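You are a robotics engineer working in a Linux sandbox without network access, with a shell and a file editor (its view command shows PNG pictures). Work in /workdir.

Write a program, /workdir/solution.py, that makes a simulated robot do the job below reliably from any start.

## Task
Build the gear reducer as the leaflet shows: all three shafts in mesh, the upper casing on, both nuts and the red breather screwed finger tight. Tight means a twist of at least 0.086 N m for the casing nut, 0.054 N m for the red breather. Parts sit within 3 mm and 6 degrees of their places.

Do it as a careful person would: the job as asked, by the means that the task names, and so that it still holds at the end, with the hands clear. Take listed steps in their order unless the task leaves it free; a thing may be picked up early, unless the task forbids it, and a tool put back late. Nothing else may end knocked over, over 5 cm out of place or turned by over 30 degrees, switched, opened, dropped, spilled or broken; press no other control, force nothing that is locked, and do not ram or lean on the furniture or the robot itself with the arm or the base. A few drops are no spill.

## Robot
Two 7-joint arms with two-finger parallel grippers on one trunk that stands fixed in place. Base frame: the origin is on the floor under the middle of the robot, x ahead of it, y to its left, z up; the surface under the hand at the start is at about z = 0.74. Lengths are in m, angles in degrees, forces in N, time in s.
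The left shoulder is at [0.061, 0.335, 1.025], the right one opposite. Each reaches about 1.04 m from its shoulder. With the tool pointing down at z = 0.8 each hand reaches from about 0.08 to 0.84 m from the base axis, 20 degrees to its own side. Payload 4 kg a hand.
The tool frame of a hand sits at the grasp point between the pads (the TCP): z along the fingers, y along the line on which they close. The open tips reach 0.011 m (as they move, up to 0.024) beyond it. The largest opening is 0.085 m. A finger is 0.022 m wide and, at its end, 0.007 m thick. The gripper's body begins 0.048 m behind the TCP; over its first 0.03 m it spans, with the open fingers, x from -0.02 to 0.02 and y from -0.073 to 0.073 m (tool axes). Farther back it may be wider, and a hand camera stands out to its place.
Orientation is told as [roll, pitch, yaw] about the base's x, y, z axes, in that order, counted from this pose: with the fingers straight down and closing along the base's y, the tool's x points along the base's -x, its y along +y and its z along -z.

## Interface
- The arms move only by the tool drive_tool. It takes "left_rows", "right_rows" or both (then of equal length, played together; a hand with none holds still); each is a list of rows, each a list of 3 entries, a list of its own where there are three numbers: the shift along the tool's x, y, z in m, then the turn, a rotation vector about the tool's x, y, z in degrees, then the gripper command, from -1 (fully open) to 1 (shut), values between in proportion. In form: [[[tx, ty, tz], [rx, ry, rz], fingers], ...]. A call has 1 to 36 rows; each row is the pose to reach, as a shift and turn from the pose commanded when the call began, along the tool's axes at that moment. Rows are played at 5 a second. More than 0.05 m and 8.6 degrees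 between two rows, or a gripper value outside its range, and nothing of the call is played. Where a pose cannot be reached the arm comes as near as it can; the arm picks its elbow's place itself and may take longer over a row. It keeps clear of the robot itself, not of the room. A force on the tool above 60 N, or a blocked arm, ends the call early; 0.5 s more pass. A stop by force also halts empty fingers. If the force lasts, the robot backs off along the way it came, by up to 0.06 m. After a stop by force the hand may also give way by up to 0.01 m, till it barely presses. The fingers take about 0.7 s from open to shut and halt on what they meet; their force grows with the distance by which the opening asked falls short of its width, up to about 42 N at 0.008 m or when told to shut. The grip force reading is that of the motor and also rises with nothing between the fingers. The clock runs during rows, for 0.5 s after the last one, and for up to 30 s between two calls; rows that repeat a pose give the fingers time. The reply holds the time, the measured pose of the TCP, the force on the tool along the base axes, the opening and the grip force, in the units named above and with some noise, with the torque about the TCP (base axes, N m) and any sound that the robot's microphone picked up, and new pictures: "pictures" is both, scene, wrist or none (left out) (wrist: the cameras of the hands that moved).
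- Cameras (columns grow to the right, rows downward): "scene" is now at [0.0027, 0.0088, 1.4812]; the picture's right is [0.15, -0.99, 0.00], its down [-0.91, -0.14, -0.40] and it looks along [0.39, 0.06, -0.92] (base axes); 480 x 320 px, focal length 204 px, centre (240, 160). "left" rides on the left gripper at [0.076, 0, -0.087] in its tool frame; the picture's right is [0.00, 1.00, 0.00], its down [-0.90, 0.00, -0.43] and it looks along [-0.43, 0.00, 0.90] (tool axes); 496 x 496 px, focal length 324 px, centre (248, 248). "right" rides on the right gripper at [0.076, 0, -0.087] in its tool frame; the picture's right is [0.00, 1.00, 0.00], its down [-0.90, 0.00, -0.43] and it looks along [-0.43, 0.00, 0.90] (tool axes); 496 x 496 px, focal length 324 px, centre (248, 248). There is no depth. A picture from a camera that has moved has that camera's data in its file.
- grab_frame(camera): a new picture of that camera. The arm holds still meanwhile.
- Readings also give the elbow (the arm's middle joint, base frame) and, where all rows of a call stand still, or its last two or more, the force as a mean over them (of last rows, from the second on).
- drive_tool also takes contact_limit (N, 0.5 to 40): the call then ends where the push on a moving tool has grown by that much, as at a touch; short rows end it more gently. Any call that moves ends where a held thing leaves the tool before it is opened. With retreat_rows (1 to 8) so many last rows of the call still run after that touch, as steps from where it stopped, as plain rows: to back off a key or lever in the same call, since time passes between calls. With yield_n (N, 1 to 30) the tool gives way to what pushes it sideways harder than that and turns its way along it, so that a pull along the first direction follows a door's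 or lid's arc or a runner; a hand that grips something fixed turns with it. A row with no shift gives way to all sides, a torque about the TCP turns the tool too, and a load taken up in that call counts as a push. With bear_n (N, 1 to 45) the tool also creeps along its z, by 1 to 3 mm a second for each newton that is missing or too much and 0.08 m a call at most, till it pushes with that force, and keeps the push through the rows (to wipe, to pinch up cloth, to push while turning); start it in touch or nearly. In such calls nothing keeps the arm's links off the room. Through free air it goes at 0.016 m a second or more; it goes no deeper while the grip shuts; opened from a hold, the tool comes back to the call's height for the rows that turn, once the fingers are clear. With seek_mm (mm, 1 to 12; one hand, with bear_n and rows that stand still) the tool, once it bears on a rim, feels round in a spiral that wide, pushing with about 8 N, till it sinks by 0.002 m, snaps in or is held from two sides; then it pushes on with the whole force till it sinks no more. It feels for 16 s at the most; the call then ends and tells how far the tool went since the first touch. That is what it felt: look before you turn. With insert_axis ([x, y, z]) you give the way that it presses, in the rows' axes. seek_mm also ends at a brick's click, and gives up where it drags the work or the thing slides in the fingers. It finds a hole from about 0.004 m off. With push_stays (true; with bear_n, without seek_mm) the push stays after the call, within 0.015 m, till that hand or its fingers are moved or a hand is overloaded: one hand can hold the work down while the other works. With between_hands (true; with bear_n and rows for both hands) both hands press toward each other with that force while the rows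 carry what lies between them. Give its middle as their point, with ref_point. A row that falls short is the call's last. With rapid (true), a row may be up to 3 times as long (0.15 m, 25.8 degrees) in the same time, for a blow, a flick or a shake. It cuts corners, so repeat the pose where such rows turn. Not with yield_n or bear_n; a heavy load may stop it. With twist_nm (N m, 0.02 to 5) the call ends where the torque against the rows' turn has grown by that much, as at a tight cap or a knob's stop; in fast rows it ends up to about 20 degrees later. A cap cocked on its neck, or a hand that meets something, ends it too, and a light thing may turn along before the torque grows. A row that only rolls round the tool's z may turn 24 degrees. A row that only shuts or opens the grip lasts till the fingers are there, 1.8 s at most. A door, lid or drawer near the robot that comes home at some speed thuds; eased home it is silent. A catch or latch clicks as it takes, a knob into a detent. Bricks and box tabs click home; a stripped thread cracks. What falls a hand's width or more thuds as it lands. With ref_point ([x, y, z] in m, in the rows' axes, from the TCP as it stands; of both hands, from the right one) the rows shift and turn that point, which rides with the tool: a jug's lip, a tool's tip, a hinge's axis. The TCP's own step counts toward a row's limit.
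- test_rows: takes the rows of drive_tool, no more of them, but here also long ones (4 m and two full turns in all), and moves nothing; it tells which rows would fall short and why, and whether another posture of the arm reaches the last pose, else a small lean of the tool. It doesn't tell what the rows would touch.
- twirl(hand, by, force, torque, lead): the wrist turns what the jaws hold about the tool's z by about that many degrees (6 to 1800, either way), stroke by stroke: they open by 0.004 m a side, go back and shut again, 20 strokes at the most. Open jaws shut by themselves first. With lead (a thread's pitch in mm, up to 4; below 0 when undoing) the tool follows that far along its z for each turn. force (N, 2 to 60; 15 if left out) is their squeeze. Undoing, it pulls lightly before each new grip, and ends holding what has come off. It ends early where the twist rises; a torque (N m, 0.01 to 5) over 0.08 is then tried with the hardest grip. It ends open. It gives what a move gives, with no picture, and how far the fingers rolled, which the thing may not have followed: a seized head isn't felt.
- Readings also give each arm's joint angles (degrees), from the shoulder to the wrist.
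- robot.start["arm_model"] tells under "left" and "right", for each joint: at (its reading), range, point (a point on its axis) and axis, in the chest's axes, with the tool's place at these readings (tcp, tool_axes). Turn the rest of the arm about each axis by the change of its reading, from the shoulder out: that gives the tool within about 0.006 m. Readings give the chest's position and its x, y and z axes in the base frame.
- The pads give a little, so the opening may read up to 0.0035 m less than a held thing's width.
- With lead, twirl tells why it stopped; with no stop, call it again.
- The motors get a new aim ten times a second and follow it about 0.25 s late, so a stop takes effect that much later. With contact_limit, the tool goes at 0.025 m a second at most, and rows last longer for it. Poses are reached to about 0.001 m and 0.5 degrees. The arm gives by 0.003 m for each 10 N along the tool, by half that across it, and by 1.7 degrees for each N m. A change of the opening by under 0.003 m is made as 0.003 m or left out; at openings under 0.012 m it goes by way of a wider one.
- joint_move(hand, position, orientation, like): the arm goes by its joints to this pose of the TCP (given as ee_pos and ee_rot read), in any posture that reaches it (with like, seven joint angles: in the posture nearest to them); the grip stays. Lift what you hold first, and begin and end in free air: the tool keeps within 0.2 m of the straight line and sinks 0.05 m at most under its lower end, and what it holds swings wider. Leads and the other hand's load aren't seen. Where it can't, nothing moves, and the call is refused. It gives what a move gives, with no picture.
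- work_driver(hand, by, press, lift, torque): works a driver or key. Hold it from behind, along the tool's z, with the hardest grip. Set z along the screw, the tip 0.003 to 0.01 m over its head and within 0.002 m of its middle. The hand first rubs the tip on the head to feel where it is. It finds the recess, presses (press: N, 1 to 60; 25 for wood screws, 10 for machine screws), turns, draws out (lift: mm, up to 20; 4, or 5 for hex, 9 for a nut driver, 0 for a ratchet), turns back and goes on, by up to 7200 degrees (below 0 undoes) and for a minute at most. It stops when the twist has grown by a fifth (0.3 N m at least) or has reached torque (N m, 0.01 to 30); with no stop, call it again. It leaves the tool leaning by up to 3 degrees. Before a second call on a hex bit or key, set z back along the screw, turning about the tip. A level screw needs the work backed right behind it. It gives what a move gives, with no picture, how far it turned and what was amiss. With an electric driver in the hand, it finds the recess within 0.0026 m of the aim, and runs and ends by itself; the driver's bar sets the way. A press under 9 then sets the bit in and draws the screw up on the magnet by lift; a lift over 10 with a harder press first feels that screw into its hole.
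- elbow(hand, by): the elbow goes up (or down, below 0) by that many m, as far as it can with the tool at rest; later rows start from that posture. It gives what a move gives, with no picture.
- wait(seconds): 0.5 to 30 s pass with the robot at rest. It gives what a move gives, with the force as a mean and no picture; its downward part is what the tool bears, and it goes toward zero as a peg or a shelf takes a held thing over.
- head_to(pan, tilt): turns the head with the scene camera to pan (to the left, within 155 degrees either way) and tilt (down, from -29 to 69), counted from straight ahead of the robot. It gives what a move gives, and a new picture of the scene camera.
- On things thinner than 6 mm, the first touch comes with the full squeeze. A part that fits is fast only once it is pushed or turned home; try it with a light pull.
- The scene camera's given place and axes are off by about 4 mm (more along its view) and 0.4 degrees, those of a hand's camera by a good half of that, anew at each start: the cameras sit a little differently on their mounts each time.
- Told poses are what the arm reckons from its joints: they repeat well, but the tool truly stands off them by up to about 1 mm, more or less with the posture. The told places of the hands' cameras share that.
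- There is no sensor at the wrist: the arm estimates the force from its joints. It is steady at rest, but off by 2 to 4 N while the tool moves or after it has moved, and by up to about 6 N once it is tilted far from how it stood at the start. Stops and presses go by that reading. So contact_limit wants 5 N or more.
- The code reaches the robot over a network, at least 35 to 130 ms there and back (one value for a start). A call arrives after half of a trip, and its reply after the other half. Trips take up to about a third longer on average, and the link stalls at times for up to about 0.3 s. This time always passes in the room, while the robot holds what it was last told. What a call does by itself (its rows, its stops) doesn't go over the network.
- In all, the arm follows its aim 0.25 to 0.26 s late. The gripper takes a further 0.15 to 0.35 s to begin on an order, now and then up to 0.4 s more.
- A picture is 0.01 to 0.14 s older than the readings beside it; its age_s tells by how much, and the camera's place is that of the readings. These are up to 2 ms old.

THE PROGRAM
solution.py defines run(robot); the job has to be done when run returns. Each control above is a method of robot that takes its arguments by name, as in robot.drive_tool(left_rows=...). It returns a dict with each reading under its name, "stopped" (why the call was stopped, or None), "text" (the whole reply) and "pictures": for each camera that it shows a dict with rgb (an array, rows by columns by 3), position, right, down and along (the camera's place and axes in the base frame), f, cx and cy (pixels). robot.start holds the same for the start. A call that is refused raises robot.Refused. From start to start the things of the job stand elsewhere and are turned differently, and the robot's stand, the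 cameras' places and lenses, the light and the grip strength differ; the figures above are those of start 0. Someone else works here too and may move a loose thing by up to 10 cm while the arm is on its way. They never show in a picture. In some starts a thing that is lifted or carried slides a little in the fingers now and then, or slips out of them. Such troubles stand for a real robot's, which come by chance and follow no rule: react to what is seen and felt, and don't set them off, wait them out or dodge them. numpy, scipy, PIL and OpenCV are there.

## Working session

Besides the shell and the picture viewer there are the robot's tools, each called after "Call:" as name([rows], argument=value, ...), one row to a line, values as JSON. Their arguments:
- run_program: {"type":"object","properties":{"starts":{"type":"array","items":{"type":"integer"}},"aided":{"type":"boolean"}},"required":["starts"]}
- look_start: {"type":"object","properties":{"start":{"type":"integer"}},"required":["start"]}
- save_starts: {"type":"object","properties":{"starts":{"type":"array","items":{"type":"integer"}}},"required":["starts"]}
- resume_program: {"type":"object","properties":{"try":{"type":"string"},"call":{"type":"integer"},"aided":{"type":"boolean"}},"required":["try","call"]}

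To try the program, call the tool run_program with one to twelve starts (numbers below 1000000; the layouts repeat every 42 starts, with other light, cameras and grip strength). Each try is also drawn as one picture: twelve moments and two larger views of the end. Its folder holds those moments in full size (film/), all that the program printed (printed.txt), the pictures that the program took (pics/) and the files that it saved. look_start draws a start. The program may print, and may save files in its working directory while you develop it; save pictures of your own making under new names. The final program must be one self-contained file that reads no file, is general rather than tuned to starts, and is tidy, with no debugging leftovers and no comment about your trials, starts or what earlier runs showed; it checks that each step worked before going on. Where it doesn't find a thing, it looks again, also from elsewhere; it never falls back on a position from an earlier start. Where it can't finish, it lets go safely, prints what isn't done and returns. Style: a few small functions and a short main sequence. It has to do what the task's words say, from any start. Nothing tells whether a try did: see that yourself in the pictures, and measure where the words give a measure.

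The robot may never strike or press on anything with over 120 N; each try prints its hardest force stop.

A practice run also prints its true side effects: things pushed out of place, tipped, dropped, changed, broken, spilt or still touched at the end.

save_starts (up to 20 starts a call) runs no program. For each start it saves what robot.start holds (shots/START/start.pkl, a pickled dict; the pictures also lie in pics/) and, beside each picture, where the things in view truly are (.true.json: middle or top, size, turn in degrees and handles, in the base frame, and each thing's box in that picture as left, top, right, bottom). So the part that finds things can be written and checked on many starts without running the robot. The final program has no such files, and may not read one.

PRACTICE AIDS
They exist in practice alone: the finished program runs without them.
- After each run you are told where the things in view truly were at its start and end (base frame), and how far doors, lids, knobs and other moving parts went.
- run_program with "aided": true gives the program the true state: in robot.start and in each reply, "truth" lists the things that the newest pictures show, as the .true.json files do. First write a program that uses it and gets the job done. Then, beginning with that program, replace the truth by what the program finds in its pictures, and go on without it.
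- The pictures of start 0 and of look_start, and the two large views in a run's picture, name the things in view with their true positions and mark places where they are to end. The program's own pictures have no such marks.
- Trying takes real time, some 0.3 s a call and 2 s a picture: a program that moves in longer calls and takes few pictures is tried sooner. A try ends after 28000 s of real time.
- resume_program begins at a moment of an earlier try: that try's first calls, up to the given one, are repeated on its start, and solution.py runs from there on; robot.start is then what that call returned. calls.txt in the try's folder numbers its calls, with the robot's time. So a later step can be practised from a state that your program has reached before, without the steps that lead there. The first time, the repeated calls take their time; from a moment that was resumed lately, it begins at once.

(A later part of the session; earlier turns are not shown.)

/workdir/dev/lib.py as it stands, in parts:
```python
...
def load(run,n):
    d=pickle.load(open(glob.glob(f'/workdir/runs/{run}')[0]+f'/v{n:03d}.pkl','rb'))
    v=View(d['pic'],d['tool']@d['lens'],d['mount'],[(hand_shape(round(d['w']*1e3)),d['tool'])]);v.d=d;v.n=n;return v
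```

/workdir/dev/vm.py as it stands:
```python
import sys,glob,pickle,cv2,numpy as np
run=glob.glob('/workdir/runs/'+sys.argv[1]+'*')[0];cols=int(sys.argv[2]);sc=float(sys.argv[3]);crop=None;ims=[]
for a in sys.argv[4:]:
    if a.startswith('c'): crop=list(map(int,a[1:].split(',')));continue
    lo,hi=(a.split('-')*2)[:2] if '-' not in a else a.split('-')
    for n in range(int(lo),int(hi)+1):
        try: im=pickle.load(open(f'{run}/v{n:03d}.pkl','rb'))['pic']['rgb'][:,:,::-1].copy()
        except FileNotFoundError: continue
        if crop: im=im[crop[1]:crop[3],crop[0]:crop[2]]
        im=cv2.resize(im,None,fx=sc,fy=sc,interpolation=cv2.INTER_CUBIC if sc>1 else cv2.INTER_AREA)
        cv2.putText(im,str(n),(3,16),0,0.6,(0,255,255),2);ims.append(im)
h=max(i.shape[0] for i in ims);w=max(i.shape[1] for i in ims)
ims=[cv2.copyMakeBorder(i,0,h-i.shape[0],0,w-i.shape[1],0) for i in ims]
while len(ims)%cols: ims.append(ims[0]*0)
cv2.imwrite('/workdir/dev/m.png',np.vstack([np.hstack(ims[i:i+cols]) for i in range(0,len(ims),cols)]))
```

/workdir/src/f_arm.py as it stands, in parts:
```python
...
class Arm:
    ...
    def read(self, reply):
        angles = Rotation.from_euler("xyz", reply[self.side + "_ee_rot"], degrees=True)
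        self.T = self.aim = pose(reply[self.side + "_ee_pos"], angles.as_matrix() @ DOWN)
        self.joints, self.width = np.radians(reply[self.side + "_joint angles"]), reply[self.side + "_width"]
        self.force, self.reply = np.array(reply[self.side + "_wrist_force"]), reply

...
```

Call:
run_program(starts=[10,11,12,13,14,15,16,17,18,19], aided=true)

```text
start 10: the program ran to its end; ended at 98 s after 50 calls; force stops 0; side effects: none; picture: runs/013_start10/film.png
truly, at the start (base frame, m): output shaft middle [0.574, 0.149, 0.762], turned 46.0 degrees; countershaft middle [0.586, 0.253, 0.772], turned 162.0 degrees; pinion shaft middle [0.442, 0.42, 0.782], turned -103.0 degrees; upper casing middle [0.438, -0.161, 0.764], turned -179.0 degrees; casing nut middle [0.575, 0.081, 0.745], turned 66.0 degrees; casing nut middle [0.39, -0.268, 0.745], turned -32.0 degrees; red breather middle [0.351, -0.372, 0.75], turned 148.0 degrees; shaft rest middle [0.438, 0.34, 0.758], turned -103.0 degrees; plug block middle [0.445, -0.28, 0.746], turned -90.0 degrees; leaflet middle [0.761, 0.048, 0.873], turned -91.0 degrees
truly, at the end (base frame, m): output shaft middle [0.574, 0.149, 0.762], turned 46.0 degrees; countershaft middle [0.586, 0.253, 0.772], turned 162.0 degrees; pinion shaft middle [0.442, 0.42, 0.782], turned -103.0 degrees; upper casing middle [0.438, -0.161, 0.764], turned -179.0 degrees; casing nut middle [0.575, 0.081, 0.745], turned 66.0 degrees; red breather middle [0.351, -0.372, 0.75], turned 148.0 degrees; leaflet middle [0.761, 0.048, 0.873], turned -91.0 degrees; shaft rest middle [0.438, 0.34, 0.758], turned -103.0 degrees; plug block middle [0.445, -0.28, 0.746], turned -90.0 degrees

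start 11: the program ran to its end; ended at 98 s after 50 calls; force stops 0; side effects: none; picture: runs/013_start11/film.png
truly, at the start (base frame, m): output shaft middle [0.401, -0.083, 0.762], turned 153.0 degrees; countershaft middle [0.672, 0.334, 0.772], turned 101.0 degrees; pinion shaft middle [0.528, 0.393, 0.782], turned -80.0 degrees; upper casing middle [0.715, -0.273, 0.764], turned -80.0 degrees; casing nut middle [0.699, -0.009, 0.745], turned 45.0 degrees; casing nut middle [0.381, -0.386, 0.745], turned 25.0 degrees; red breather middle [0.495, -0.204, 0.75], turned 150.0 degrees; plug block middle [0.495, -0.33, 0.746], turned -90.0 degrees; shaft rest middle [0.555, 0.319, 0.758], turned -80.0 degrees
truly, at the end (base frame, m): output shaft middle [0.401, -0.083, 0.762], turned 153.0 degrees; countershaft middle [0.672, 0.334, 0.772], turned 101.0 degrees; pinion shaft middle [0.528, 0.393, 0.782], turned -80.0 degrees; upper casing middle [0.715, -0.273, 0.764], turned -80.0 degrees; red breather middle [0.495, -0.204, 0.75], turned 150.0 degrees; leaflet middle [0.91, -0.059, 0.873], turned -86.0 degrees; shaft rest middle [0.555, 0.319, 0.758], turned -80.0 degrees; plug block middle [0.495, -0.33, 0.746], turned -90.0 degrees

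start 12: the program ran to its end; ended at 98 s after 50 calls; force stops 0; side effects: none; picture: runs/013_start12/film.png
truly, at the start (base frame, m): output shaft middle [0.745, -0.1, 0.762], turned -130.0 degrees; countershaft middle [0.513, 0.006, 0.772], turned 83.0 degrees; pinion shaft middle [0.581, 0.275, 0.782], turned -127.0 degrees; upper casing middle [0.717, -0.418, 0.764], turned -40.0 degrees; casing nut middle [0.515, -0.434, 0.745], turned 160.0 degrees; casing nut middle [0.69, -0.214, 0.745], turned -123.0 degrees; red breather middle [0.476, -0.131, 0.75], turned 71.0 degrees; plug block middle [0.545, -0.38, 0.746], turned -90.0 degrees; shaft rest middle [0.545, 0.204, 0.758], turned -127.0 degrees
truly, at the end (base frame, m): output shaft middle [0.745, -0.1, 0.762], turned -130.0 degrees; countershaft middle [0.513, 0.006, 0.772], turned 83.0 degrees; pinion shaft middle [0.581, 0.275, 0.782], turned -127.0 degrees; upper casing middle [0.717, -0.418, 0.764], turned -40.0 degrees; red breather middle [0.476, -0.131, 0.75], turned 71.0 degrees; shaft rest middle [0.545, 0.204, 0.758], turned -127.0 degrees; leaflet middle [0.937, -0.037, 0.873], turned -86.0 degrees; plug block middle [0.545, -0.38, 0.746], turned -90.0 degrees

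start 13: the program ran to its end; ended at 104 s after 51 calls; force stops 0; side effects: none; picture: runs/013_start13/film.png
truly, at the start (base frame, m): output shaft middle [0.383, 0.222, 0.762], turned 61.0 degrees; countershaft middle [0.613, 0.181, 0.772], turned 4.0 degrees; pinion shaft middle [0.578, 0.415, 0.782], turned -85.0 degrees; upper casing middle [0.67, -0.243, 0.764], turned -56.0 degrees; casing nut middle [0.682, 0.049, 0.745], turned 53.0 degrees; casing nut middle [0.345, -0.253, 0.745], turned 122.0 degrees; red breather middle [0.413, -0.088, 0.75], turned 16.0 degrees; shaft rest middle [0.598, 0.338, 0.758], turned -85.0 degrees; plug block middle [0.495, -0.28, 0.746], turned -90.0 degrees; leaflet middle [0.833, 0.139, 0.873], turned -88.0 degrees
truly, at the end (base frame, m): output shaft middle [0.383, 0.222, 0.762], turned 61.0 degrees; countershaft middle [0.613, 0.181, 0.772], turned 4.0 degrees; pinion shaft middle [0.578, 0.415, 0.782], turned -85.0 degrees; upper casing middle [0.67, -0.243, 0.764], turned -56.0 degrees; red breather middle [0.413, -0.088, 0.75], turned 16.0 degrees; leaflet middle [0.833, 0.139, 0.873], turned -88.0 degrees; shaft rest middle [0.598, 0.338, 0.758], turned -85.0 degrees; plug block middle [0.495, -0.28, 0.746], turned -90.0 degrees

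start 14: the program ran to its end; ended at 103 s after 51 calls; force stops 0; side effects: none; picture: runs/013_start14/film.png
truly, at the start (base frame, m): output shaft middle [0.281, 0.233, 0.762], turned -108.0 degrees; countershaft middle [0.572, 0.012, 0.772], turned -1.0 degrees; pinion shaft middle [0.493, 0.396, 0.782], turned -108.0 degrees; upper casing middle [0.55, -0.194, 0.764], turned 15.0 degrees; casing nut middle [0.287, 0.079, 0.745], turned -34.0 degrees; casing nut middle [0.248, -0.115, 0.745], turned 24.0 degrees; red breather middle [0.245, -0.261, 0.75], turned -66.0 degrees; shaft rest middle [0.482, 0.318, 0.758], turned -108.0 degrees; plug block middle [0.395, -0.28, 0.746], turned -90.0 degrees
truly, at the end (base frame, m): output shaft middle [0.281, 0.233, 0.762], turned -108.0 degrees; countershaft middle [0.572, 0.012, 0.772], turned -1.0 degrees; pinion shaft middle [0.493, 0.396, 0.782], turned -108.0 degrees; upper casing middle [0.55, -0.194, 0.764], turned 15.0 degrees; casing nut middle [0.287, 0.079, 0.745], turned -34.0 degrees; red breather middle [0.245, -0.261, 0.75], turned -66.0 degrees; shaft rest middle [0.482, 0.318, 0.758], turned -108.0 degrees; leaflet middle [0.795, 0.074, 0.873], turned -87.0 degrees; plug block middle [0.395, -0.28, 0.746], turned -90.0 degrees

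start 15: the program ran to its end; ended at 106 s after 51 calls; force stops 0; side effects: none; picture: runs/013_start15/film.png
truly, at the start (base frame, m): output shaft middle [0.394, 0.076, 0.762], turned 128.0 degrees; countershaft middle [0.667, 0.471, 0.772], turned 108.0 degrees; pinion shaft middle [0.679, 0.379, 0.782], turned -119.0 degrees; upper casing middle [0.656, -0.283, 0.764], turned -66.0 degrees; casing nut middle [0.437, -0.136, 0.745], turned 28.0 degrees; casing nut middle [0.678, -0.095, 0.745], turned 179.0 degrees; red breather middle [0.429, -0.245, 0.75], turned -24.0 degrees; plug block middle [0.495, -0.28, 0.746], turned -90.0 degrees; leaflet middle [0.892, -0.033, 0.873], turned -84.0 degrees
truly, at the end (base frame, m): output shaft middle [0.394, 0.076, 0.762], turned 128.0 degrees; countershaft middle [0.667, 0.471, 0.772], turned 108.0 degrees; pinion shaft middle [0.679, 0.379, 0.782], turned -119.0 degrees; upper casing middle [0.656, -0.283, 0.764], turned -66.0 degrees; casing nut middle [0.437, -0.136, 0.745], turned 28.0 degrees; red breather middle [0.429, -0.245, 0.75], turned -24.0 degrees; shaft rest middle [0.653, 0.304, 0.758], turned -119.0 degrees; leaflet middle [0.892, -0.033, 0.873], turned -84.0 degrees; plug block middle [0.495, -0.28, 0.746], turned -90.0 degrees
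no truth shaft rest

start 16: the program ran to its end; ended at 96 s after 50 calls; force stops 0; side effects: none; picture: runs/013_start16/film.png
truly, at the start (base frame, m): output shaft middle [0.643, -0.039, 0.762], turned -133.0 degrees; countershaft middle [0.597, 0.113, 0.772], turned 55.0 degrees; pinion shaft middle [0.437, 0.309, 0.782], turned -77.0 degrees; upper casing middle [0.626, -0.31, 0.764], turned 64.0 degrees; casing nut middle [0.506, -0.371, 0.745], turned 9.0 degrees; casing nut middle [0.379, -0.132, 0.745], turned 8.0 degrees; red breather middle [0.492, -0.243, 0.75], turned -13.0 degrees; shaft rest middle [0.468, 0.236, 0.758], turned -77.0 degrees; plug block middle [0.445, -0.38, 0.746], turned -90.0 degrees
truly, at the end (base frame, m): output shaft middle [0.643, -0.039, 0.762], turned -133.0 degrees; countershaft middle [0.597, 0.113, 0.772], turned 55.0 degrees; pinion shaft middle [0.437, 0.309, 0.782], turned -77.0 degrees; upper casing middle [0.626, -0.31, 0.764], turned 64.0 degrees; casing nut middle [0.379, -0.132, 0.745], turned 8.0 degrees; red breather middle [0.492, -0.243, 0.75], turned -13.0 degrees; shaft rest middle [0.468, 0.236, 0.758], turned -77.0 degrees; leaflet middle [0.859, -0.1, 0.873], turned -84.0 degrees; plug block middle [0.445, -0.38, 0.746], turned -90.0 degrees

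start 17: the program crashed; ended at 0 s after 0 calls; force stops 0; side effects: none; picture: runs/013_start17/film.png
truly, at the start (base frame, m): output shaft middle [0.718, 0.05, 0.762], turned 68.0 degrees; countershaft middle [0.666, 0.403, 0.772], turned -49.0 degrees; pinion shaft middle [0.555, 0.3, 0.782], turned -69.0 degrees; upper casing middle [0.639, -0.406, 0.764], turned -85.0 degrees; casing nut middle [0.449, 0.093, 0.745], turned 3.0 degrees; casing nut middle [0.419, -0.057, 0.745], turned 66.0 degrees; red breather middle [0.572, -0.242, 0.75], turned 65.0 degrees; shaft rest middle [0.595, 0.232, 0.758], turned -69.0 degrees
truly, at the end (base frame, m): output shaft middle [0.718, 0.05, 0.762], turned 68.0 degrees; countershaft middle [0.666, 0.403, 0.772], turned -49.0 degrees; pinion shaft middle [0.555, 0.3, 0.782], turned -69.0 degrees; upper casing middle [0.639, -0.406, 0.764], turned -85.0 degrees; casing nut middle [0.449, 0.093, 0.745], turned 3.0 degrees; casing nut middle [0.419, -0.057, 0.745], turned 66.0 degrees; red breather middle [0.572, -0.242, 0.75], turned 65.0 degrees; shaft rest middle [0.595, 0.232, 0.758], turned -69.0 degrees
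no truth plug block
Traceback (most recent call last):
  File "solution.py", line 946, in run
    job = Job(robot); tr = truths(robot, job)
                           ~~~~~~^^^^^^^^^^^^
  File "solution.py", line 924, in truths
    job.lower.T = pose(job.block.T[:3, 3] * (1, 1, 0) + (0.035, 0.322, 0.794), rot(-Z * 90 * DEG))
                       ~~~~~~~~~~~^^^^^^^
TypeError: 'NoneType' object is not subscriptable

start 18: the program ran to its end; ended at 98 s after 50 calls; force stops 0; side effects: none; picture: runs/013_start18/film.png
truly, at the start (base frame, m): output shaft middle [0.58, 0.162, 0.762], turned -139.0 degrees; countershaft middle [0.295, 0.078, 0.772], turned 21.0 degrees; pinion shaft middle [0.425, 0.477, 0.782], turned -105.0 degrees; upper casing middle [0.493, -0.193, 0.764], turned -88.0 degrees; casing nut middle [0.663, -0.1, 0.745], turned 47.0 degrees; casing nut middle [0.586, 0.086, 0.745], turned 14.0 degrees; red breather middle [0.272, -0.035, 0.75], turned -103.0 degrees; shaft rest middle [0.418, 0.398, 0.758], turned -105.0 degrees; plug block middle [0.395, -0.23, 0.746], turned -90.0 degrees
truly, at the end (base frame, m): output shaft middle [0.58, 0.162, 0.762], turned -139.0 degrees; countershaft middle [0.295, 0.078, 0.772], turned 21.0 degrees; pinion shaft middle [0.425, 0.477, 0.782], turned -105.0 degrees; upper casing middle [0.493, -0.193, 0.764], turned -88.0 degrees; red breather middle [0.272, -0.035, 0.75], turned -103.0 degrees; leaflet middle [0.759, 0.18, 0.873], turned -85.0 degrees; shaft rest middle [0.418, 0.398, 0.758], turned -105.0 degrees; plug block middle [0.395, -0.23, 0.746], turned -90.0 degrees

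start 19: the program ran to its end; ended at 103 s after 51 calls; force stops 0; side effects: none; picture: runs/013_start19/film.png
truly, at the start (base frame, m): output shaft middle [0.473, 0.188, 0.762], turned -149.0 degrees; countershaft middle [0.716, 0.312, 0.772], turned -176.0 degrees; pinion shaft middle [0.608, 0.404, 0.782], turned -95.0 degrees; upper casing middle [0.73, -0.346, 0.764], turned 101.0 degrees; casing nut middle [0.618, -0.123, 0.745], turned -14.0 degrees; casing nut middle [0.489, -0.29, 0.745], turned 98.0 degrees; red breather middle [0.718, 0.06, 0.75], turned -77.0 degrees; shaft rest middle [0.614, 0.325, 0.758], turned -95.0 degrees; plug block middle [0.545, -0.28, 0.746], turned -90.0 degrees
truly, at the end (base frame, m): output shaft middle [0.473, 0.188, 0.762], turned -149.0 degrees; countershaft middle [0.716, 0.312, 0.772], turned -176.0 degrees; pinion shaft middle [0.608, 0.404, 0.782], turned -95.0 degrees; upper casing middle [0.73, -0.346, 0.764], turned 101.0 degrees; casing nut middle [0.618, -0.123, 0.745], turned -14.0 degrees; red breather middle [0.718, 0.06, 0.75], turned -77.0 degrees; leaflet middle [0.929, 0.011, 0.873], turned -99.0 degrees; plug block middle [0.545, -0.28, 0.746], turned -90.0 degrees; shaft rest middle [0.614, 0.325, 0.758], turned -95.0 degrees
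```

Call:
run_program(starts=[20,21,22,23,24,25,26,27,28,29], aided=true)

```text
start 20: the program ran to its end; ended at 97 s after 50 calls; force stops 0; side effects: none; picture: runs/014_start20/film.png
truly, at the start (base frame, m): output shaft middle [0.572, -0.126, 0.762], turned -154.0 degrees; countershaft middle [0.33, 0.205, 0.772], turned -12.0 degrees; pinion shaft middle [0.486, 0.318, 0.782], turned -101.0 degrees; upper casing middle [0.551, -0.322, 0.764], turned -176.0 degrees; casing nut middle [0.527, 0.019, 0.745], turned -6.0 degrees; casing nut middle [0.331, -0.134, 0.745], turned 94.0 degrees; red breather middle [0.54, -0.209, 0.75], turned 59.0 degrees; shaft rest middle [0.485, 0.239, 0.758], turned -101.0 degrees; plug block middle [0.395, -0.38, 0.746], turned -90.0 degrees; leaflet middle [0.762, -0.022, 0.873], turned -93.0 degrees
truly, at the end (base frame, m): output shaft middle [0.572, -0.126, 0.762], turned -154.0 degrees; countershaft middle [0.33, 0.205, 0.772], turned -12.0 degrees; pinion shaft middle [0.486, 0.318, 0.782], turned -101.0 degrees; upper casing middle [0.551, -0.322, 0.764], turned -176.0 degrees; casing nut middle [0.527, 0.019, 0.745], turned -6.0 degrees; casing nut middle [0.331, -0.134, 0.745], turned 94.0 degrees; leaflet middle [0.762, -0.022, 0.873], turned -93.0 degrees; shaft rest middle [0.485, 0.239, 0.758], turned -101.0 degrees; plug block middle [0.395, -0.38, 0.746], turned -90.0 degrees

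start 21: the program ran to its end; ended at 99 s after 50 calls; force stops 0; side effects: none; picture: runs/014_start21/film.png
truly, at the start (base frame, m): output shaft middle [0.673, 0.114, 0.762], turned 54.0 degrees; countershaft middle [0.609, 0.001, 0.772], turned 88.0 degrees; pinion shaft middle [0.521, 0.237, 0.782], turned -85.0 degrees; upper casing middle [0.676, -0.412, 0.764], turned 111.0 degrees; casing nut middle [0.469, 0.077, 0.745], turned 90.0 degrees; casing nut middle [0.702, -0.241, 0.745], turned 98.0 degrees; red breather middle [0.473, -0.483, 0.75], turned 2.0 degrees; plug block middle [0.495, -0.43, 0.746], turned -90.0 degrees; shaft rest middle [0.542, 0.161, 0.758], turned -85.0 degrees
truly, at the end (base frame, m): output shaft middle [0.673, 0.114, 0.762], turned 54.0 degrees; countershaft middle [0.609, 0.001, 0.772], turned 88.0 degrees; pinion shaft middle [0.521, 0.237, 0.782], turned -85.0 degrees; upper casing middle [0.676, -0.412, 0.764], turned 111.0 degrees; casing nut middle [0.469, 0.077, 0.745], turned 90.0 degrees; red breather middle [0.473, -0.483, 0.75], turned 2.0 degrees; shaft rest middle [0.542, 0.161, 0.758], turned -85.0 degrees; leaflet middle [0.914, -0.147, 0.873], turned -87.0 degrees; plug block middle [0.495, -0.43, 0.746], turned -90.0 degrees

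start 22: the program ran to its end; ended at 99 s after 50 calls; force stops 0; side effects: none; picture: runs/014_start22/film.png
truly, at the start (base frame, m): output shaft middle [0.585, 0.352, 0.762], turned -109.0 degrees; countershaft middle [0.313, 0.137, 0.772], turned 48.0 degrees; pinion shaft middle [0.363, 0.436, 0.782], turned -109.0 degrees; upper casing middle [0.595, -0.118, 0.764], turned 90.0 degrees; casing nut middle [0.478, -0.354, 0.745], turned 89.0 degrees; casing nut middle [0.291, -0.055, 0.745], turned 88.0 degrees; red breather middle [0.384, -0.135, 0.75], turned 47.0 degrees; shaft rest middle [0.351, 0.358, 0.758], turned -109.0 degrees; leaflet middle [0.782, 0.172, 0.873], turned -95.0 degrees; plug block middle [0.395, -0.28, 0.746], turned -90.0 degrees
truly, at the end (base frame, m): output shaft middle [0.585, 0.352, 0.762], turned -109.0 degrees; countershaft middle [0.313, 0.137, 0.772], turned 48.0 degrees; pinion shaft middle [0.363, 0.436, 0.782], turned -109.0 degrees; upper casing middle [0.595, -0.118, 0.764], turned 90.0 degrees; casing nut middle [0.291, -0.055, 0.745], turned 88.0 degrees; red breather middle [0.384, -0.135, 0.75], turned 47.0 degrees; leaflet middle [0.782, 0.172, 0.873], turned -95.0 degrees; shaft rest middle [0.351, 0.358, 0.758], turned -109.0 degrees; plug block middle [0.395, -0.28, 0.746], turned -90.0 degrees

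start 23: the program ran to its end; ended at 99 s after 50 calls; force stops 0; side effects: none; picture: runs/014_start23/film.png
truly, at the start (base frame, m): output shaft middle [0.329, -0.081, 0.762], turned 22.0 degrees; countershaft middle [0.658, 0.27, 0.772], turned 124.0 degrees; pinion shaft middle [0.426, 0.279, 0.782], turned -68.0 degrees; upper casing middle [0.627, -0.119, 0.764], turned 64.0 degrees; casing nut middle [0.344, -0.216, 0.745], turned -33.0 degrees; casing nut middle [0.318, -0.027, 0.745], turned -160.0 degrees; red breather middle [0.305, -0.306, 0.75], turned -11.0 degrees; shaft rest middle [0.467, 0.212, 0.758], turned -68.0 degrees; plug block middle [0.445, -0.38, 0.746], turned -90.0 degrees
truly, at the end (base frame, m): output shaft middle [0.329, -0.081, 0.762], turned 22.0 degrees; countershaft middle [0.658, 0.27, 0.772], turned 124.0 degrees; pinion shaft middle [0.426, 0.279, 0.782], turned -68.0 degrees; upper casing middle [0.627, -0.119, 0.764], turned 64.0 degrees; casing nut middle [0.318, -0.027, 0.745], turned -160.0 degrees; red breather middle [0.305, -0.306, 0.75], turned -11.0 degrees; shaft rest middle [0.467, 0.212, 0.758], turned -68.0 degrees; leaflet middle [0.862, -0.004, 0.873], turned -93.0 degrees; plug block middle [0.445, -0.38, 0.746], turned -90.0 degrees

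start 24: the program ran to its end; ended at 105 s after 51 calls; force stops 0; side effects: none; picture: runs/014_start24/film.png
truly, at the start (base frame, m): output shaft middle [0.501, 0.305, 0.777], turned -58.0 degrees; countershaft middle [0.627, 0.109, 0.772], turned 150.0 degrees; pinion shaft middle [0.561, 0.404, 0.782], turned -104.0 degrees; upper casing middle [0.595, -0.174, 0.764], turned 175.0 degrees; casing nut middle [0.33, 0.056, 0.745], turned -8.0 degrees; casing nut middle [0.666, 0.032, 0.745], turned -2.0 degrees; red breather middle [0.371, -0.003, 0.75], turned 77.0 degrees; shaft rest middle [0.557, 0.325, 0.758], turned -104.0 degrees; plug block middle [0.445, -0.28, 0.746], turned -90.0 degrees
truly, at the end (base frame, m): output shaft middle [0.501, 0.305, 0.777], turned -58.0 degrees; countershaft middle [0.627, 0.109, 0.772], turned 150.0 degrees; pinion shaft middle [0.561, 0.404, 0.782], turned -104.0 degrees; upper casing middle [0.595, -0.174, 0.764], turned 175.0 degrees; casing nut middle [0.33, 0.056, 0.745], turned -8.0 degrees; red breather middle [0.371, -0.003, 0.75], turned 77.0 degrees; shaft rest middle [0.557, 0.325, 0.758], turned -104.0 degrees; leaflet middle [0.838, 0.174, 0.873], turned -102.0 degrees; plug block middle [0.445, -0.28, 0.746], turned -90.0 degrees

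start 25: the program ran to its end; ended at 108 s after 52 calls; force stops 0; side effects: none; picture: runs/014_start25/film.png
truly, at the start (base frame, m): output shaft middle [0.616, 0.329, 0.762], turned 135.0 degrees; countershaft middle [0.317, 0.118, 0.766], turned -162.0 degrees; pinion shaft middle [0.392, 0.487, 0.782], turned -73.0 degrees; upper casing middle [0.631, 0.02, 0.764], turned 92.0 degrees; shaft rest middle [0.428, 0.416, 0.758], turned -73.0 degrees; plug block middle [0.445, -0.23, 0.746], turned -90.0 degrees
truly, at the end (base frame, m): output shaft middle [0.616, 0.329, 0.762], turned 135.0 degrees; countershaft middle [0.317, 0.118, 0.766], turned -162.0 degrees; pinion shaft middle [0.392, 0.487, 0.782], turned -73.0 degrees; upper casing middle [0.631, 0.02, 0.764], turned 92.0 degrees; casing nut middle [0.563, 0.044, 0.745], turned 48.0 degrees; red breather middle [0.351, 0.032, 0.75], turned 163.0 degrees; leaflet middle [0.813, 0.019, 0.873], turned -93.0 degrees; shaft rest middle [0.428, 0.416, 0.758], turned -73.0 degrees; plug block middle [0.445, -0.23, 0.746], turned -90.0 degrees
no truth red breather
no truth casing nut
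no truth casing nut

start 26: the program ran to its end; ended at 103 s after 50 calls; force stops 0; side effects: none; picture: runs/014_start26/film.png
truly, at the start (base frame, m): output shaft middle [0.621, 0.137, 0.762], turned 116.0 degrees; countershaft middle [0.476, 0.406, 0.772], turned -84.0 degrees; pinion shaft middle [0.508, 0.317, 0.782], turned -87.0 degrees; upper casing middle [0.658, -0.218, 0.764], turned 64.0 degrees; casing nut middle [0.422, 0.108, 0.745], turned -10.0 degrees; casing nut middle [0.629, 0.06, 0.745], turned 27.0 degrees; red breather middle [0.608, -0.369, 0.75], turned -24.0 degrees; shaft rest middle [0.526, 0.24, 0.758], turned -87.0 degrees; plug block middle [0.495, -0.38, 0.746], turned -90.0 degrees
truly, at the end (base frame, m): output shaft middle [0.621, 0.137, 0.762], turned 116.0 degrees; countershaft middle [0.476, 0.406, 0.772], turned -84.0 degrees; pinion shaft middle [0.508, 0.317, 0.782], turned -87.0 degrees; upper casing middle [0.658, -0.218, 0.764], turned 64.0 degrees; casing nut middle [0.422, 0.108, 0.745], turned -10.0 degrees; casing nut middle [0.629, 0.06, 0.745], turned 27.0 degrees; leaflet middle [0.854, 0.039, 0.873], turned -89.0 degrees; shaft rest middle [0.526, 0.24, 0.758], turned -87.0 degrees; plug block middle [0.495, -0.38, 0.746], turned -90.0 degrees

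start 27: the program ran to its end; ended at 97 s after 50 calls; force stops 0; side effects: none; picture: runs/014_start27/film.png
truly, at the start (base frame, m): output shaft middle [0.606, 0.114, 0.762], turned 31.0 degrees; countershaft middle [0.662, -0.095, 0.772], turned 180.0 degrees; pinion shaft middle [0.404, 0.284, 0.782], turned -102.0 degrees; upper casing middle [0.64, -0.3, 0.764], turned -95.0 degrees; casing nut middle [0.375, -0.339, 0.745], turned 95.0 degrees; casing nut middle [0.607, -0.022, 0.745], turned 141.0 degrees; red breather middle [0.551, -0.257, 0.75], turned 145.0 degrees; shaft rest middle [0.401, 0.205, 0.758], turned -102.0 degrees; plug block middle [0.445, -0.38, 0.746], turned -90.0 degrees
truly, at the end (base frame, m): output shaft middle [0.606, 0.114, 0.762], turned 31.0 degrees; countershaft middle [0.662, -0.095, 0.772], turned 180.0 degrees; pinion shaft middle [0.404, 0.284, 0.782], turned -102.0 degrees; upper casing middle [0.64, -0.3, 0.764], turned -95.0 degrees; casing nut middle [0.607, -0.022, 0.745], turned 141.0 degrees; shaft rest middle [0.401, 0.205, 0.758], turned -102.0 degrees; leaflet middle [0.856, -0.114, 0.873], turned -95.0 degrees; plug block middle [0.445, -0.38, 0.746], turned -90.0 degrees

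start 28: the program ran to its end; ended at 81 s after 39 calls; force stops 0; side effects: none; picture: runs/014_start28/film.png
truly, at the start (base frame, m): output shaft middle [0.544, 0.061, 0.768], turned 155.0 degrees; countershaft middle [0.364, 0.088, 0.772], turned -73.0 degrees; pinion shaft middle [0.457, 0.332, 0.782], turned -61.0 degrees; upper casing middle [0.605, -0.318, 0.764], turned 140.0 degrees; casing nut middle [0.575, -0.115, 0.745], turned 49.0 degrees; casing nut middle [0.43, -0.308, 0.745], turned 103.0 degrees; red breather middle [0.597, -0.035, 0.75], turned 56.0 degrees; shaft rest middle [0.507, 0.27, 0.758], turned -61.0 degrees; plug block middle [0.445, -0.38, 0.746], turned -90.0 degrees; leaflet middle [0.775, 0.038, 0.873], turned -91.0 degrees
truly, at the end (base frame, m): output shaft middle [0.544, 0.061, 0.768], turned 155.0 degrees; countershaft middle [0.364, 0.088, 0.772], turned -73.0 degrees; pinion shaft middle [0.457, 0.332, 0.782], turned -61.0 degrees; upper casing middle [0.605, -0.318, 0.764], turned 140.0 degrees; casing nut middle [0.575, -0.115, 0.745], turned 49.0 degrees; red breather middle [0.597, -0.035, 0.75], turned 56.0 degrees; leaflet middle [0.775, 0.038, 0.873], turned -91.0 degrees; shaft rest middle [0.507, 0.27, 0.758], turned -61.0 degrees; plug block middle [0.445, -0.38, 0.746], turned -90.0 degrees
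the left arm did not get where it was sent

start 29: the program ran to its end; ended at 101 s after 50 calls; force stops 0; side effects: none; picture: runs/014_start29/film.png
truly, at the start (base frame, m): output shaft middle [0.667, 0.137, 0.762], turned -16.0 degrees; countershaft middle [0.438, 0.292, 0.772], turned -79.0 degrees; pinion shaft middle [0.599, 0.386, 0.782], turned -93.0 degrees; upper casing middle [0.676, -0.126, 0.764], turned 92.0 degrees; casing nut middle [0.458, -0.183, 0.745], turned 22.0 degrees; red breather middle [0.416, -0.031, 0.75], turned -87.0 degrees; shaft rest middle [0.609, 0.307, 0.758], turned -93.0 degrees; plug block middle [0.495, -0.28, 0.746], turned -90.0 degrees
truly, at the end (base frame, m): output shaft middle [0.667, 0.137, 0.762], turned -16.0 degrees; countershaft middle [0.438, 0.292, 0.772], turned -79.0 degrees; pinion shaft middle [0.599, 0.386, 0.782], turned -93.0 degrees; upper casing middle [0.676, -0.126, 0.764], turned 92.0 degrees; casing nut middle [0.338, -0.217, 0.745], turned 48.0 degrees; casing nut middle [0.458, -0.183, 0.745], turned 22.0 degrees; red breather middle [0.416, -0.031, 0.75], turned -87.0 degrees; leaflet middle [0.864, 0.074, 0.873], turned -93.0 degrees; shaft rest middle [0.609, 0.307, 0.758], turned -93.0 degrees; plug block middle [0.495, -0.28, 0.746], turned -90.0 degrees
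no truth casing nut
```

```bash
cd /workdir && sed -n 1,40p runs/014_start28/log.txt | cut -c1-230 | sed -n 14,26p; grep -h fit_mount runs/01[234]_start*/log.txt | awk '{print $(NF-1)}' | tr '\n' ' '; python3 dev/vm.py 012_start2 4 0.75 1-6 13-18
```

```text
25.5 l p[379.5, 352.1, 969.8] r[0.0, 24.9, 89.8] F[0.1, 0.3, 0.1] M[0.07, 0.1, -0.09] w85.1 g0.1 q[97.0, -34.0, 99.0, 114.0, 10.0, 62.0, 88.0]   
26.3 l p[379.5, 352.1, 969.8] r[0.0, 25.0, 89.8] F[0.0, 0.3, 0.1] M[0.05, 0.09, -0.08] w85.1 g0.1 q[97.0, -34.0, 99.0, 114.0, 10.0, 62.0, 88.0]   
30.4 l p[469.6, 21.7, 909.3] r[-1.2, 13.3, 17.2] F[1.1, 2.9, 0.3] M[-0.33, 0.16, -0.02] w85.1 g0.0 q[175.0, -66.0, 95.0, 78.0, 53.0, 90.0, 90.0]   left hand out of reach, approached as far as the arm can: row 14 (row 14: joint 1 a
35.3 l p[352.1, 620.6, 979.0] r[-0.3, 0.0, 89.8] F[2.0, -0.3, 0.1] M[0.16, 0.19, -0.05] w85.1 g0.0 q[85.0, -55.0, 81.0, 100.0, 54.0, 91.0, 82.0]   
39.4 r p[379.7, -132.2, 970.1] r[0.2, 25.0, -90.0] F[0.2, -0.7, 1.3] M[-0.12, -0.09, -0.13] w85.1 g0.0 q[-7.0, 12.0, -22.0, 116.0, -26.0, 50.0, 92.0]   
40.4 r p[379.9, -132.4, 970.0] r[0.2, 25.0, -89.9] F[0.3, -0.7, 1.4] M[-0.12, -0.08, -0.12] w85.1 g0.0 q[-7.0, 12.0, -22.0, 116.0, -26.0, 50.0, 92.0]   
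42.9 r p[580.4, -132.8, 969.3] r[0.1, 25.0, -90.0] F[0.7, -1.5, 0.5] M[-0.06, 0.03, -0.12] w85.1 g0.1 q[-3.0, 35.0, -18.0, 79.0, -16.0, 63.0, 86.0]   
43.7 r p[580.2, -132.7, 969.2] r[0.1, 25.0, -90.0] F[0.8, -1.5, 0.6] M[-0.06, 0.04, -0.11] w85.1 g0.0 q[-3.0, 35.0, -18.0, 79.0, -16.0, 63.0, 86.0]   
46.4 r p[579.8, -352.3, 969.0] r[0.0, 25.0, -90.0] F[2.5, -1.2, 0.9] M[-0.06, 0.24, -0.03] w85.1 g0.1 q[-25.0, 37.0, -15.0, 75.0, -16.0, 75.0, 107.0]   
47.2 r p[579.9, -352.1, 969.4] r[0.0, 25.0, -90.0] F[2.5, -1.1, 1.0] M[-0.08, 0.25, -0.03] w85.1 g0.2 q[-25.0, 37.0, -15.0, 75.0, -16.0, 75.0, 107.0]   
49.8 r p[549.5, -552.8, 969.5] r[0.0, 24.9, -90.0] F[0.1, -0.2, 2.6] M[-0.33, -0.04, -0.05] w85.1 g0.0 q[-42.0, 46.0, -13.0, 58.0, -12.0, 90.0, 123.0]   
50.6 r p[549.6, -552.6, 969.6] r[0.0, 24.9, -90.0] F[0.2, -0.2, 2.6] M[-0.33, -0.03, -0.05] w85.1 g0.0 q[-42.0, 46.0, -13.0, 58.0, -12.0, 90.0, 123.0]   
52.9 r p[380.4, -572.5, 969.6] r[0.0, 24.9, -90.0] F[2.3, 0.7, 0.7] M[-0.28, 0.21, 0.03] w85.1 g0.1 q[-57.0, 31.0, -12.0, 86.0, -11.0, 82.0, 139.0]   
s0.47 s0.55 s0.55 s0.47 s0.51 s0.54 s0.50 s0.53 s0.54 s0.54 s0.50 s0.56 s0.51 s0.56 s0.52 s0.54 s0.45 s0.47 s0.54 s0.56 s0.49 s0.56 s0.50 s0.48 s0.50 s0.50 s0.47 s0.42 s0.55 s0.52 s0.54 s0.49 s0.51 s0.53 s0.53 s0.45 s0.48 s0.47 s0.51 s0.51 s0.51 s0.51 s0.56 s0.56 s0.50 s0.54 s0.51 s0.53 s0.48 s0.44 s0.45 s0.53 s0.51 s0.48 s0.47 s0.51 s0.53 
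```

View /workdir/dev/m.png

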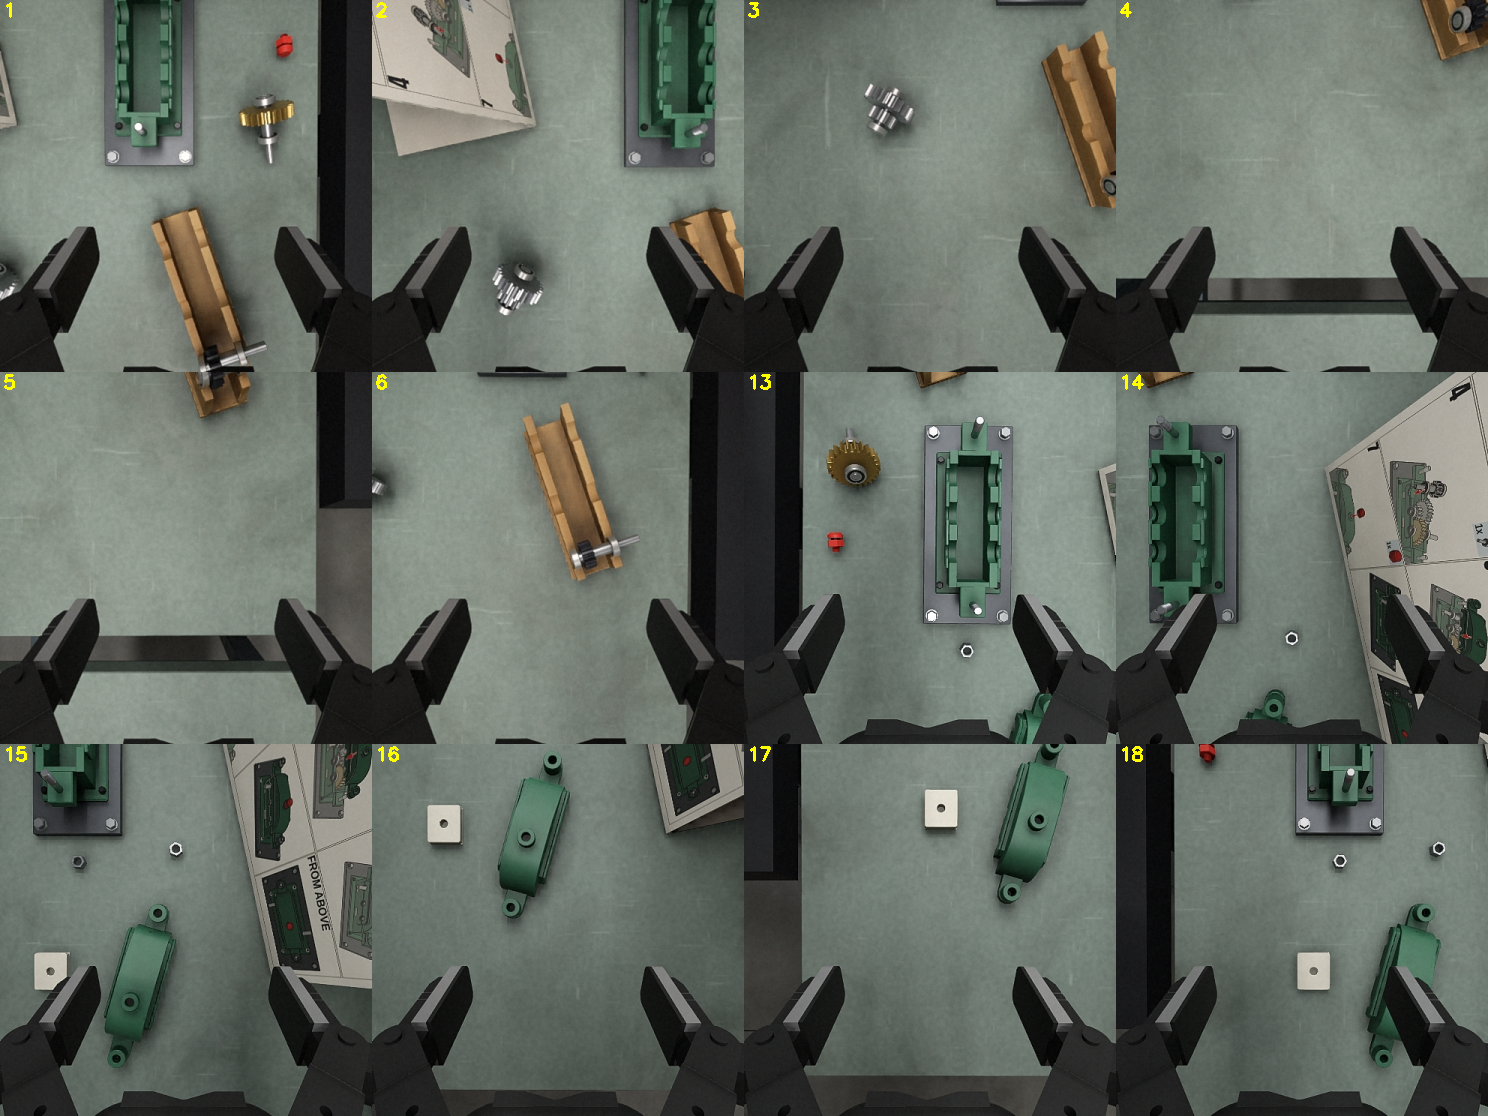

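```bash
cd /workdir && python3 - <<'E'
import pickle,numpy as np,glob
for s in range(30):
    d=pickle.load(open(f'shots/{s}/start.pkl','rb'))
    print(s,d['left_ee_pos'],np.round(d['left_joint angles']).astype(int).tolist(),d['right_ee_pos'],np.round(d['right_joint angles']).astype(int).tolist())
print(d['arm_model']['left']['range'],d['arm_model']['right']['range'])
exec(open('dev/lib.py').read())
for f in sorted(glob.glob('runs/01[234]_start*/q.pkl')):
    Q=pickle.load(open(f,'rb'))
    for side in('left','right'):
        q=np.degrees([x[2] for x in Q if x[0]==side])
        if q[:,1].min()<0 or abs(q[:,2]).max()>100: print(f,side,q.min(0).round(),q.max(0).round())
E
sed -n 1,14p runs/014_start28/log.txt | cut -c1-200
```

```text
0 [0.4436, 0.1219, 1.0429] [7, 21, -31, 84, 11, 78, 142] [0.4547, -0.2983, 1.0633] [-45, 34, -85, 88, 34, 89, 140]
1 [0.4182, 0.1891, 1.078] [-5, 13, -34, 88, 7, 81, 151] [0.4164, -0.1961, 1.0715] [-18, 15, -50, 90, 12, 80, 147]
2 [0.4144, 0.1994, 1.1162] [3, 10, -21, 83, 4, 88, 156] [0.5038, -0.2051, 1.0537] [-12, 27, -45, 78, 19, 83, 148]
3 [0.4398, 0.1341, 1.078] [6, 18, -30, 81, 9, 83, 144] [0.4847, -0.2466, 1.072] [-29, 30, -68, 80, 28, 88, 143]
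4 [0.522, 0.1514, 1.0345] [-1, 31, -38, 73, 19, 82, 144] [0.545, -0.3927, 1.0352] [28, 35, 64, 77, -31, 87, -146]
5 [0.5365, 0.085, 1.0127] [13, 36, -28, 67, 16, 81, 141] [0.523, -0.3287, 1.0116] [-39, 42, -76, 83, 41, 86, 144]
6 [0.4657, 0.2804, 1.0705] [-8, 15, -20, 86, 5, 80, 168] [0.4454, -0.1138, 1.0848] [9, 21, -30, 77, 10, 85, 141]
7 [0.5141, 0.3737, 1.0412] [28, 26, 53, 83, -21, 81, -155] [0.4526, -0.0771, 1.0553] [19, 24, -22, 77, 9, 81, 140]
8 [0.4093, 0.2095, 1.0928] [-10, 10, -35, 88, 6, 83, 155] [0.4386, -0.1368, 1.054] [0, 21, -39, 85, 13, 79, 141]
9 [0.452, 0.0837, 1.0429] [18, 23, -21, 80, 8, 79, 141] [0.493, -0.3646, 1.0214] [38, 28, 67, 90, -26, 79, -149]
10 [0.4691, 0.2743, 1.0146] [-38, 36, -77, 92, 35, 81, 138] [0.4489, -0.1022, 1.0671] [14, 21, -25, 78, 9, 82, 142]
11 [0.4166, 0.1947, 1.0785] [-3, 12, -29, 89, 6, 81, 153] [0.4935, -0.228, 1.0408] [-26, 33, -66, 82, 30, 84, 140]
12 [0.4541, 0.0719, 1.0867] [21, 23, -20, 71, 8, 87, 141] [0.4838, -0.2478, 1.0395] [-31, 33, -71, 85, 32, 84, 140]
13 [0.5343, 0.3611, 1.0186] [31, 31, 58, 82, -27, 81, -152] [0.4434, -0.1218, 1.1205] [9, 19, -29, 72, 9, 91, 143]
14 [0.4866, 0.3676, 1.0347] [21, 19, 37, 89, -12, 76, -163] [0.3738, -0.0467, 1.0245] [35, 17, -9, 90, 3, 73, 135]
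15 [0.2989, 0.5826, 1.0975] [-47, 5, 0, 92, 0, 83, -133] [0.5161, -0.1691, 1.0169] [-6, 31, -42, 78, 21, 78, 144]
16 [0.4449, 0.1159, 1.0351] [9, 21, -28, 85, 10, 76, 141] [0.488, -0.2388, 1.0535] [-28, 31, -66, 82, 28, 85, 142]
17 [0.5113, 0.1843, 1.0489] [-8, 29, -44, 76, 20, 83, 146] [0.4439, -0.1208, 1.1078] [7, 20, -33, 74, 11, 89, 142]
18 [0.4327, 0.3292, 1.1121] [-53, 36, -97, 84, 36, 99, 140] [0.4514, -0.0844, 1.1074] [22, 22, -16, 69, 6, 90, 143]
19 [0.49, 0.3711, 1.0415] [38, 27, 68, 88, -25, 82, -149] [0.4431, -0.1238, 1.0838] [6, 20, -32, 79, 10, 84, 142]
20 [0.5059, 0.1996, 1.0179] [-8, 27, -37, 82, 17, 76, 149] [0.4924, -0.2306, 1.0488] [-26, 32, -67, 82, 30, 85, 140]
21 [0.4233, 0.1807, 1.0713] [-2, 14, -31, 88, 7, 80, 150] [0.47, -0.2727, 1.0412] [-38, 32, -75, 88, 31, 83, 141]
22 [0.4561, 0.2953, 1.022] [-42, 30, -74, 94, 30, 78, 145] [0.449, -0.0977, 1.0973] [15, 21, -24, 73, 8, 88, 142]
23 [0.4548, 0.0724, 1.0439] [20, 24, -20, 78, 8, 79, 140] [0.4444, -0.3127, 1.0866] [-49, 32, -86, 86, 32, 91, 144]
24 [0.5087, 0.4695, 1.0242] [12, 27, 46, 82, -20, 79, -145] [0.3763, 0.0093, 1.0197] [47, 22, 0, 83, 0, 74, 133]
25 [0.4775, 0.5812, 1.0142] [-9, 28, 36, 80, -16, 77, -135] [0.5109, -0.481, 1.0643] [16, 30, 60, 76, -26, 88, -139]
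26 [0.4842, 0.2455, 1.0405] [-10, 21, -31, 85, 11, 77, 159] [0.4978, -0.2188, 1.0236] [-22, 33, -62, 84, 29, 81, 140]
27 [0.5232, 0.1457, 1.0177] [-2, 33, -42, 75, 22, 80, 141] [0.4775, -0.2597, 1.0479] [-34, 33, -74, 86, 32, 85, 140]
28 [0.4654, 0.2819, 1.0495] [134, -42, 85, 91, 42, 92, 131] [0.433, -0.1566, 1.1162] [1, 16, -34, 77, 9, 89, 146]
29 [0.4867, 0.241, 1.0255] [-20, 25, -47, 86, 19, 76, 151] [0.5231, -0.1477, 1.0364] [-2, 32, -41, 72, 21, 83, 142]
[[-175.0, 175.0], [-126.0, 126.0], [-175.0, 175.0], [2.0, 145.0], [-175.0, 175.0], [-117.0, 117.0], [-175.0, 175.0]] [[-175.0, 175.0], [-126.0, 126.0], [-175.0, 175.0], [2.0, 145.0], [-175.0, 175.0], [-117.0, 117.0], [-175.0, 175.0]]
runs/014_start28/q.pkl left [ 85. -66.  81.  60.  10.  45.  56.] [175. -29. 116. 118.  54.  93. 131.]
0.0 l p[465.4, 281.9, 1049.5] r[-0.1, -0.1, 0.0] F[0.0, 0.0, 0.0] M[0.0, 0.0, 0.0] w85.1 g0.1 q[134.0, -42.0, 85.0, 91.0, 42.0, 92.0, 131.0]   
0.0 r p[433.0, -156.6, 1116.2] r[0.0, -0.1, 0.0] F[0.0, 0.0, 0.0] M[0.0, 0.0, 0.0] w85.1 g0.1 q[1.0, 16.0, -34.0, 77.0, 9.0, 89.0, 146.0]   
4.3 r p[349.3, -620.3, 980.1] r[-0.2, -0.1, -89.9] F[0.3, 0.8, 1.2] M[-0.05, 0.05, 0.07] w85.1 g0.1 q[-44.0, 18.0, 2.0, 98.0, -0.0, 64.0, 136.0]   
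8.6 l p[379.9, 131.9, 969.6] r[0.0, 25.0, 90.2] F[0.1, 1.3, 1.0] M[-0.01, 0.13, -0.15] w85.1 g0.0 q[130.0, -29.0, 98.0, 118.0, 10.0, 45.0, 56.0]   
9.4 l p[379.9, 131.9, 969.6] r[0.0, 25.1, 90.2] F[0.1, 1.4, 1.0] M[-0.03, 0.14, -0.15] w85.1 g0.0 q[130.0, -29.0, 98.0, 118.0, 10.0, 45.0, 56.0]   
11.9 l p[579.8, 131.7, 968.6] r[0.0, 25.0, 90.2] F[-0.6, 0.6, 0.2] M[0.0, -0.08, 0.03] w85.1 g0.0 q[153.0, -48.0, 116.0, 81.0, 21.0, 63.0, 59.0]   
12.8 l p[579.5, 131.7, 968.8] r[0.0, 25.0, 90.2] F[-0.7, 0.7, 0.2] M[0.0, -0.1, 0.04] w85.1 g0.0 q[153.0, -48.0, 116.0, 81.0, 21.0, 63.0, 59.0]   
15.5 l p[579.4, 352.0, 969.9] r[0.0, 25.0, 90.2] F[0.3, -0.7, 0.7] M[0.21, 0.07, -0.13] w85.1 g0.0 q[130.0, -51.0, 114.0, 77.0, 21.0, 76.0, 80.0]   
16.3 l p[579.3, 352.0, 970.1] r[0.0, 25.0, 89.9] F[0.4, -0.6, 0.4] M[0.17, 0.04, -0.17] w85.1 g0.0 q[130.0, -51.0, 114.0, 76.0, 21.0, 76.0, 80.0]   
18.8 l p[550.2, 551.9, 969.8] r[0.0, 24.9, 89.9] F[1.0, -0.1, -0.3] M[0.14, 0.2, -0.16] w85.1 g0.0 q[118.0, -58.0, 114.0, 60.0, 26.0, 93.0, 100.0]   
19.7 l p[550.2, 552.0, 969.8] r[0.0, 24.9, 89.9] F[1.2, -0.2, -0.3] M[0.14, 0.21, -0.13] w85.1 g0.1 q[118.0, -58.0, 114.0, 60.0, 26.0, 93.0, 100.0]   
22.0 l p[379.9, 571.5, 969.7] r[0.0, 24.9, 89.9] F[1.0, -0.9, 0.6] M[0.35, 0.07, -0.13] w85.1 g0.1 q[91.0, -49.0, 107.0, 88.0, 23.0, 85.0, 106.0]   
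22.8 l p[380.1, 571.6, 969.6] r[0.0, 24.9, 89.9] F[1.1, -0.9, 0.6] M[0.35, 0.08, -0.14] w85.1 g0.1 q[91.0, -49.0, 107.0, 88.0, 23.0, 85.0, 106.0]   
25.5 l p[379.5, 352.1, 969.8] r[0.0, 24.9, 89.8] F[0.1, 0.3, 0.1] M[0.07, 0.1, -0.09] w85.1 g0.1 q[97.0, -34.0, 99.0, 114.0, 10.0, 62.0, 88.0]   
```

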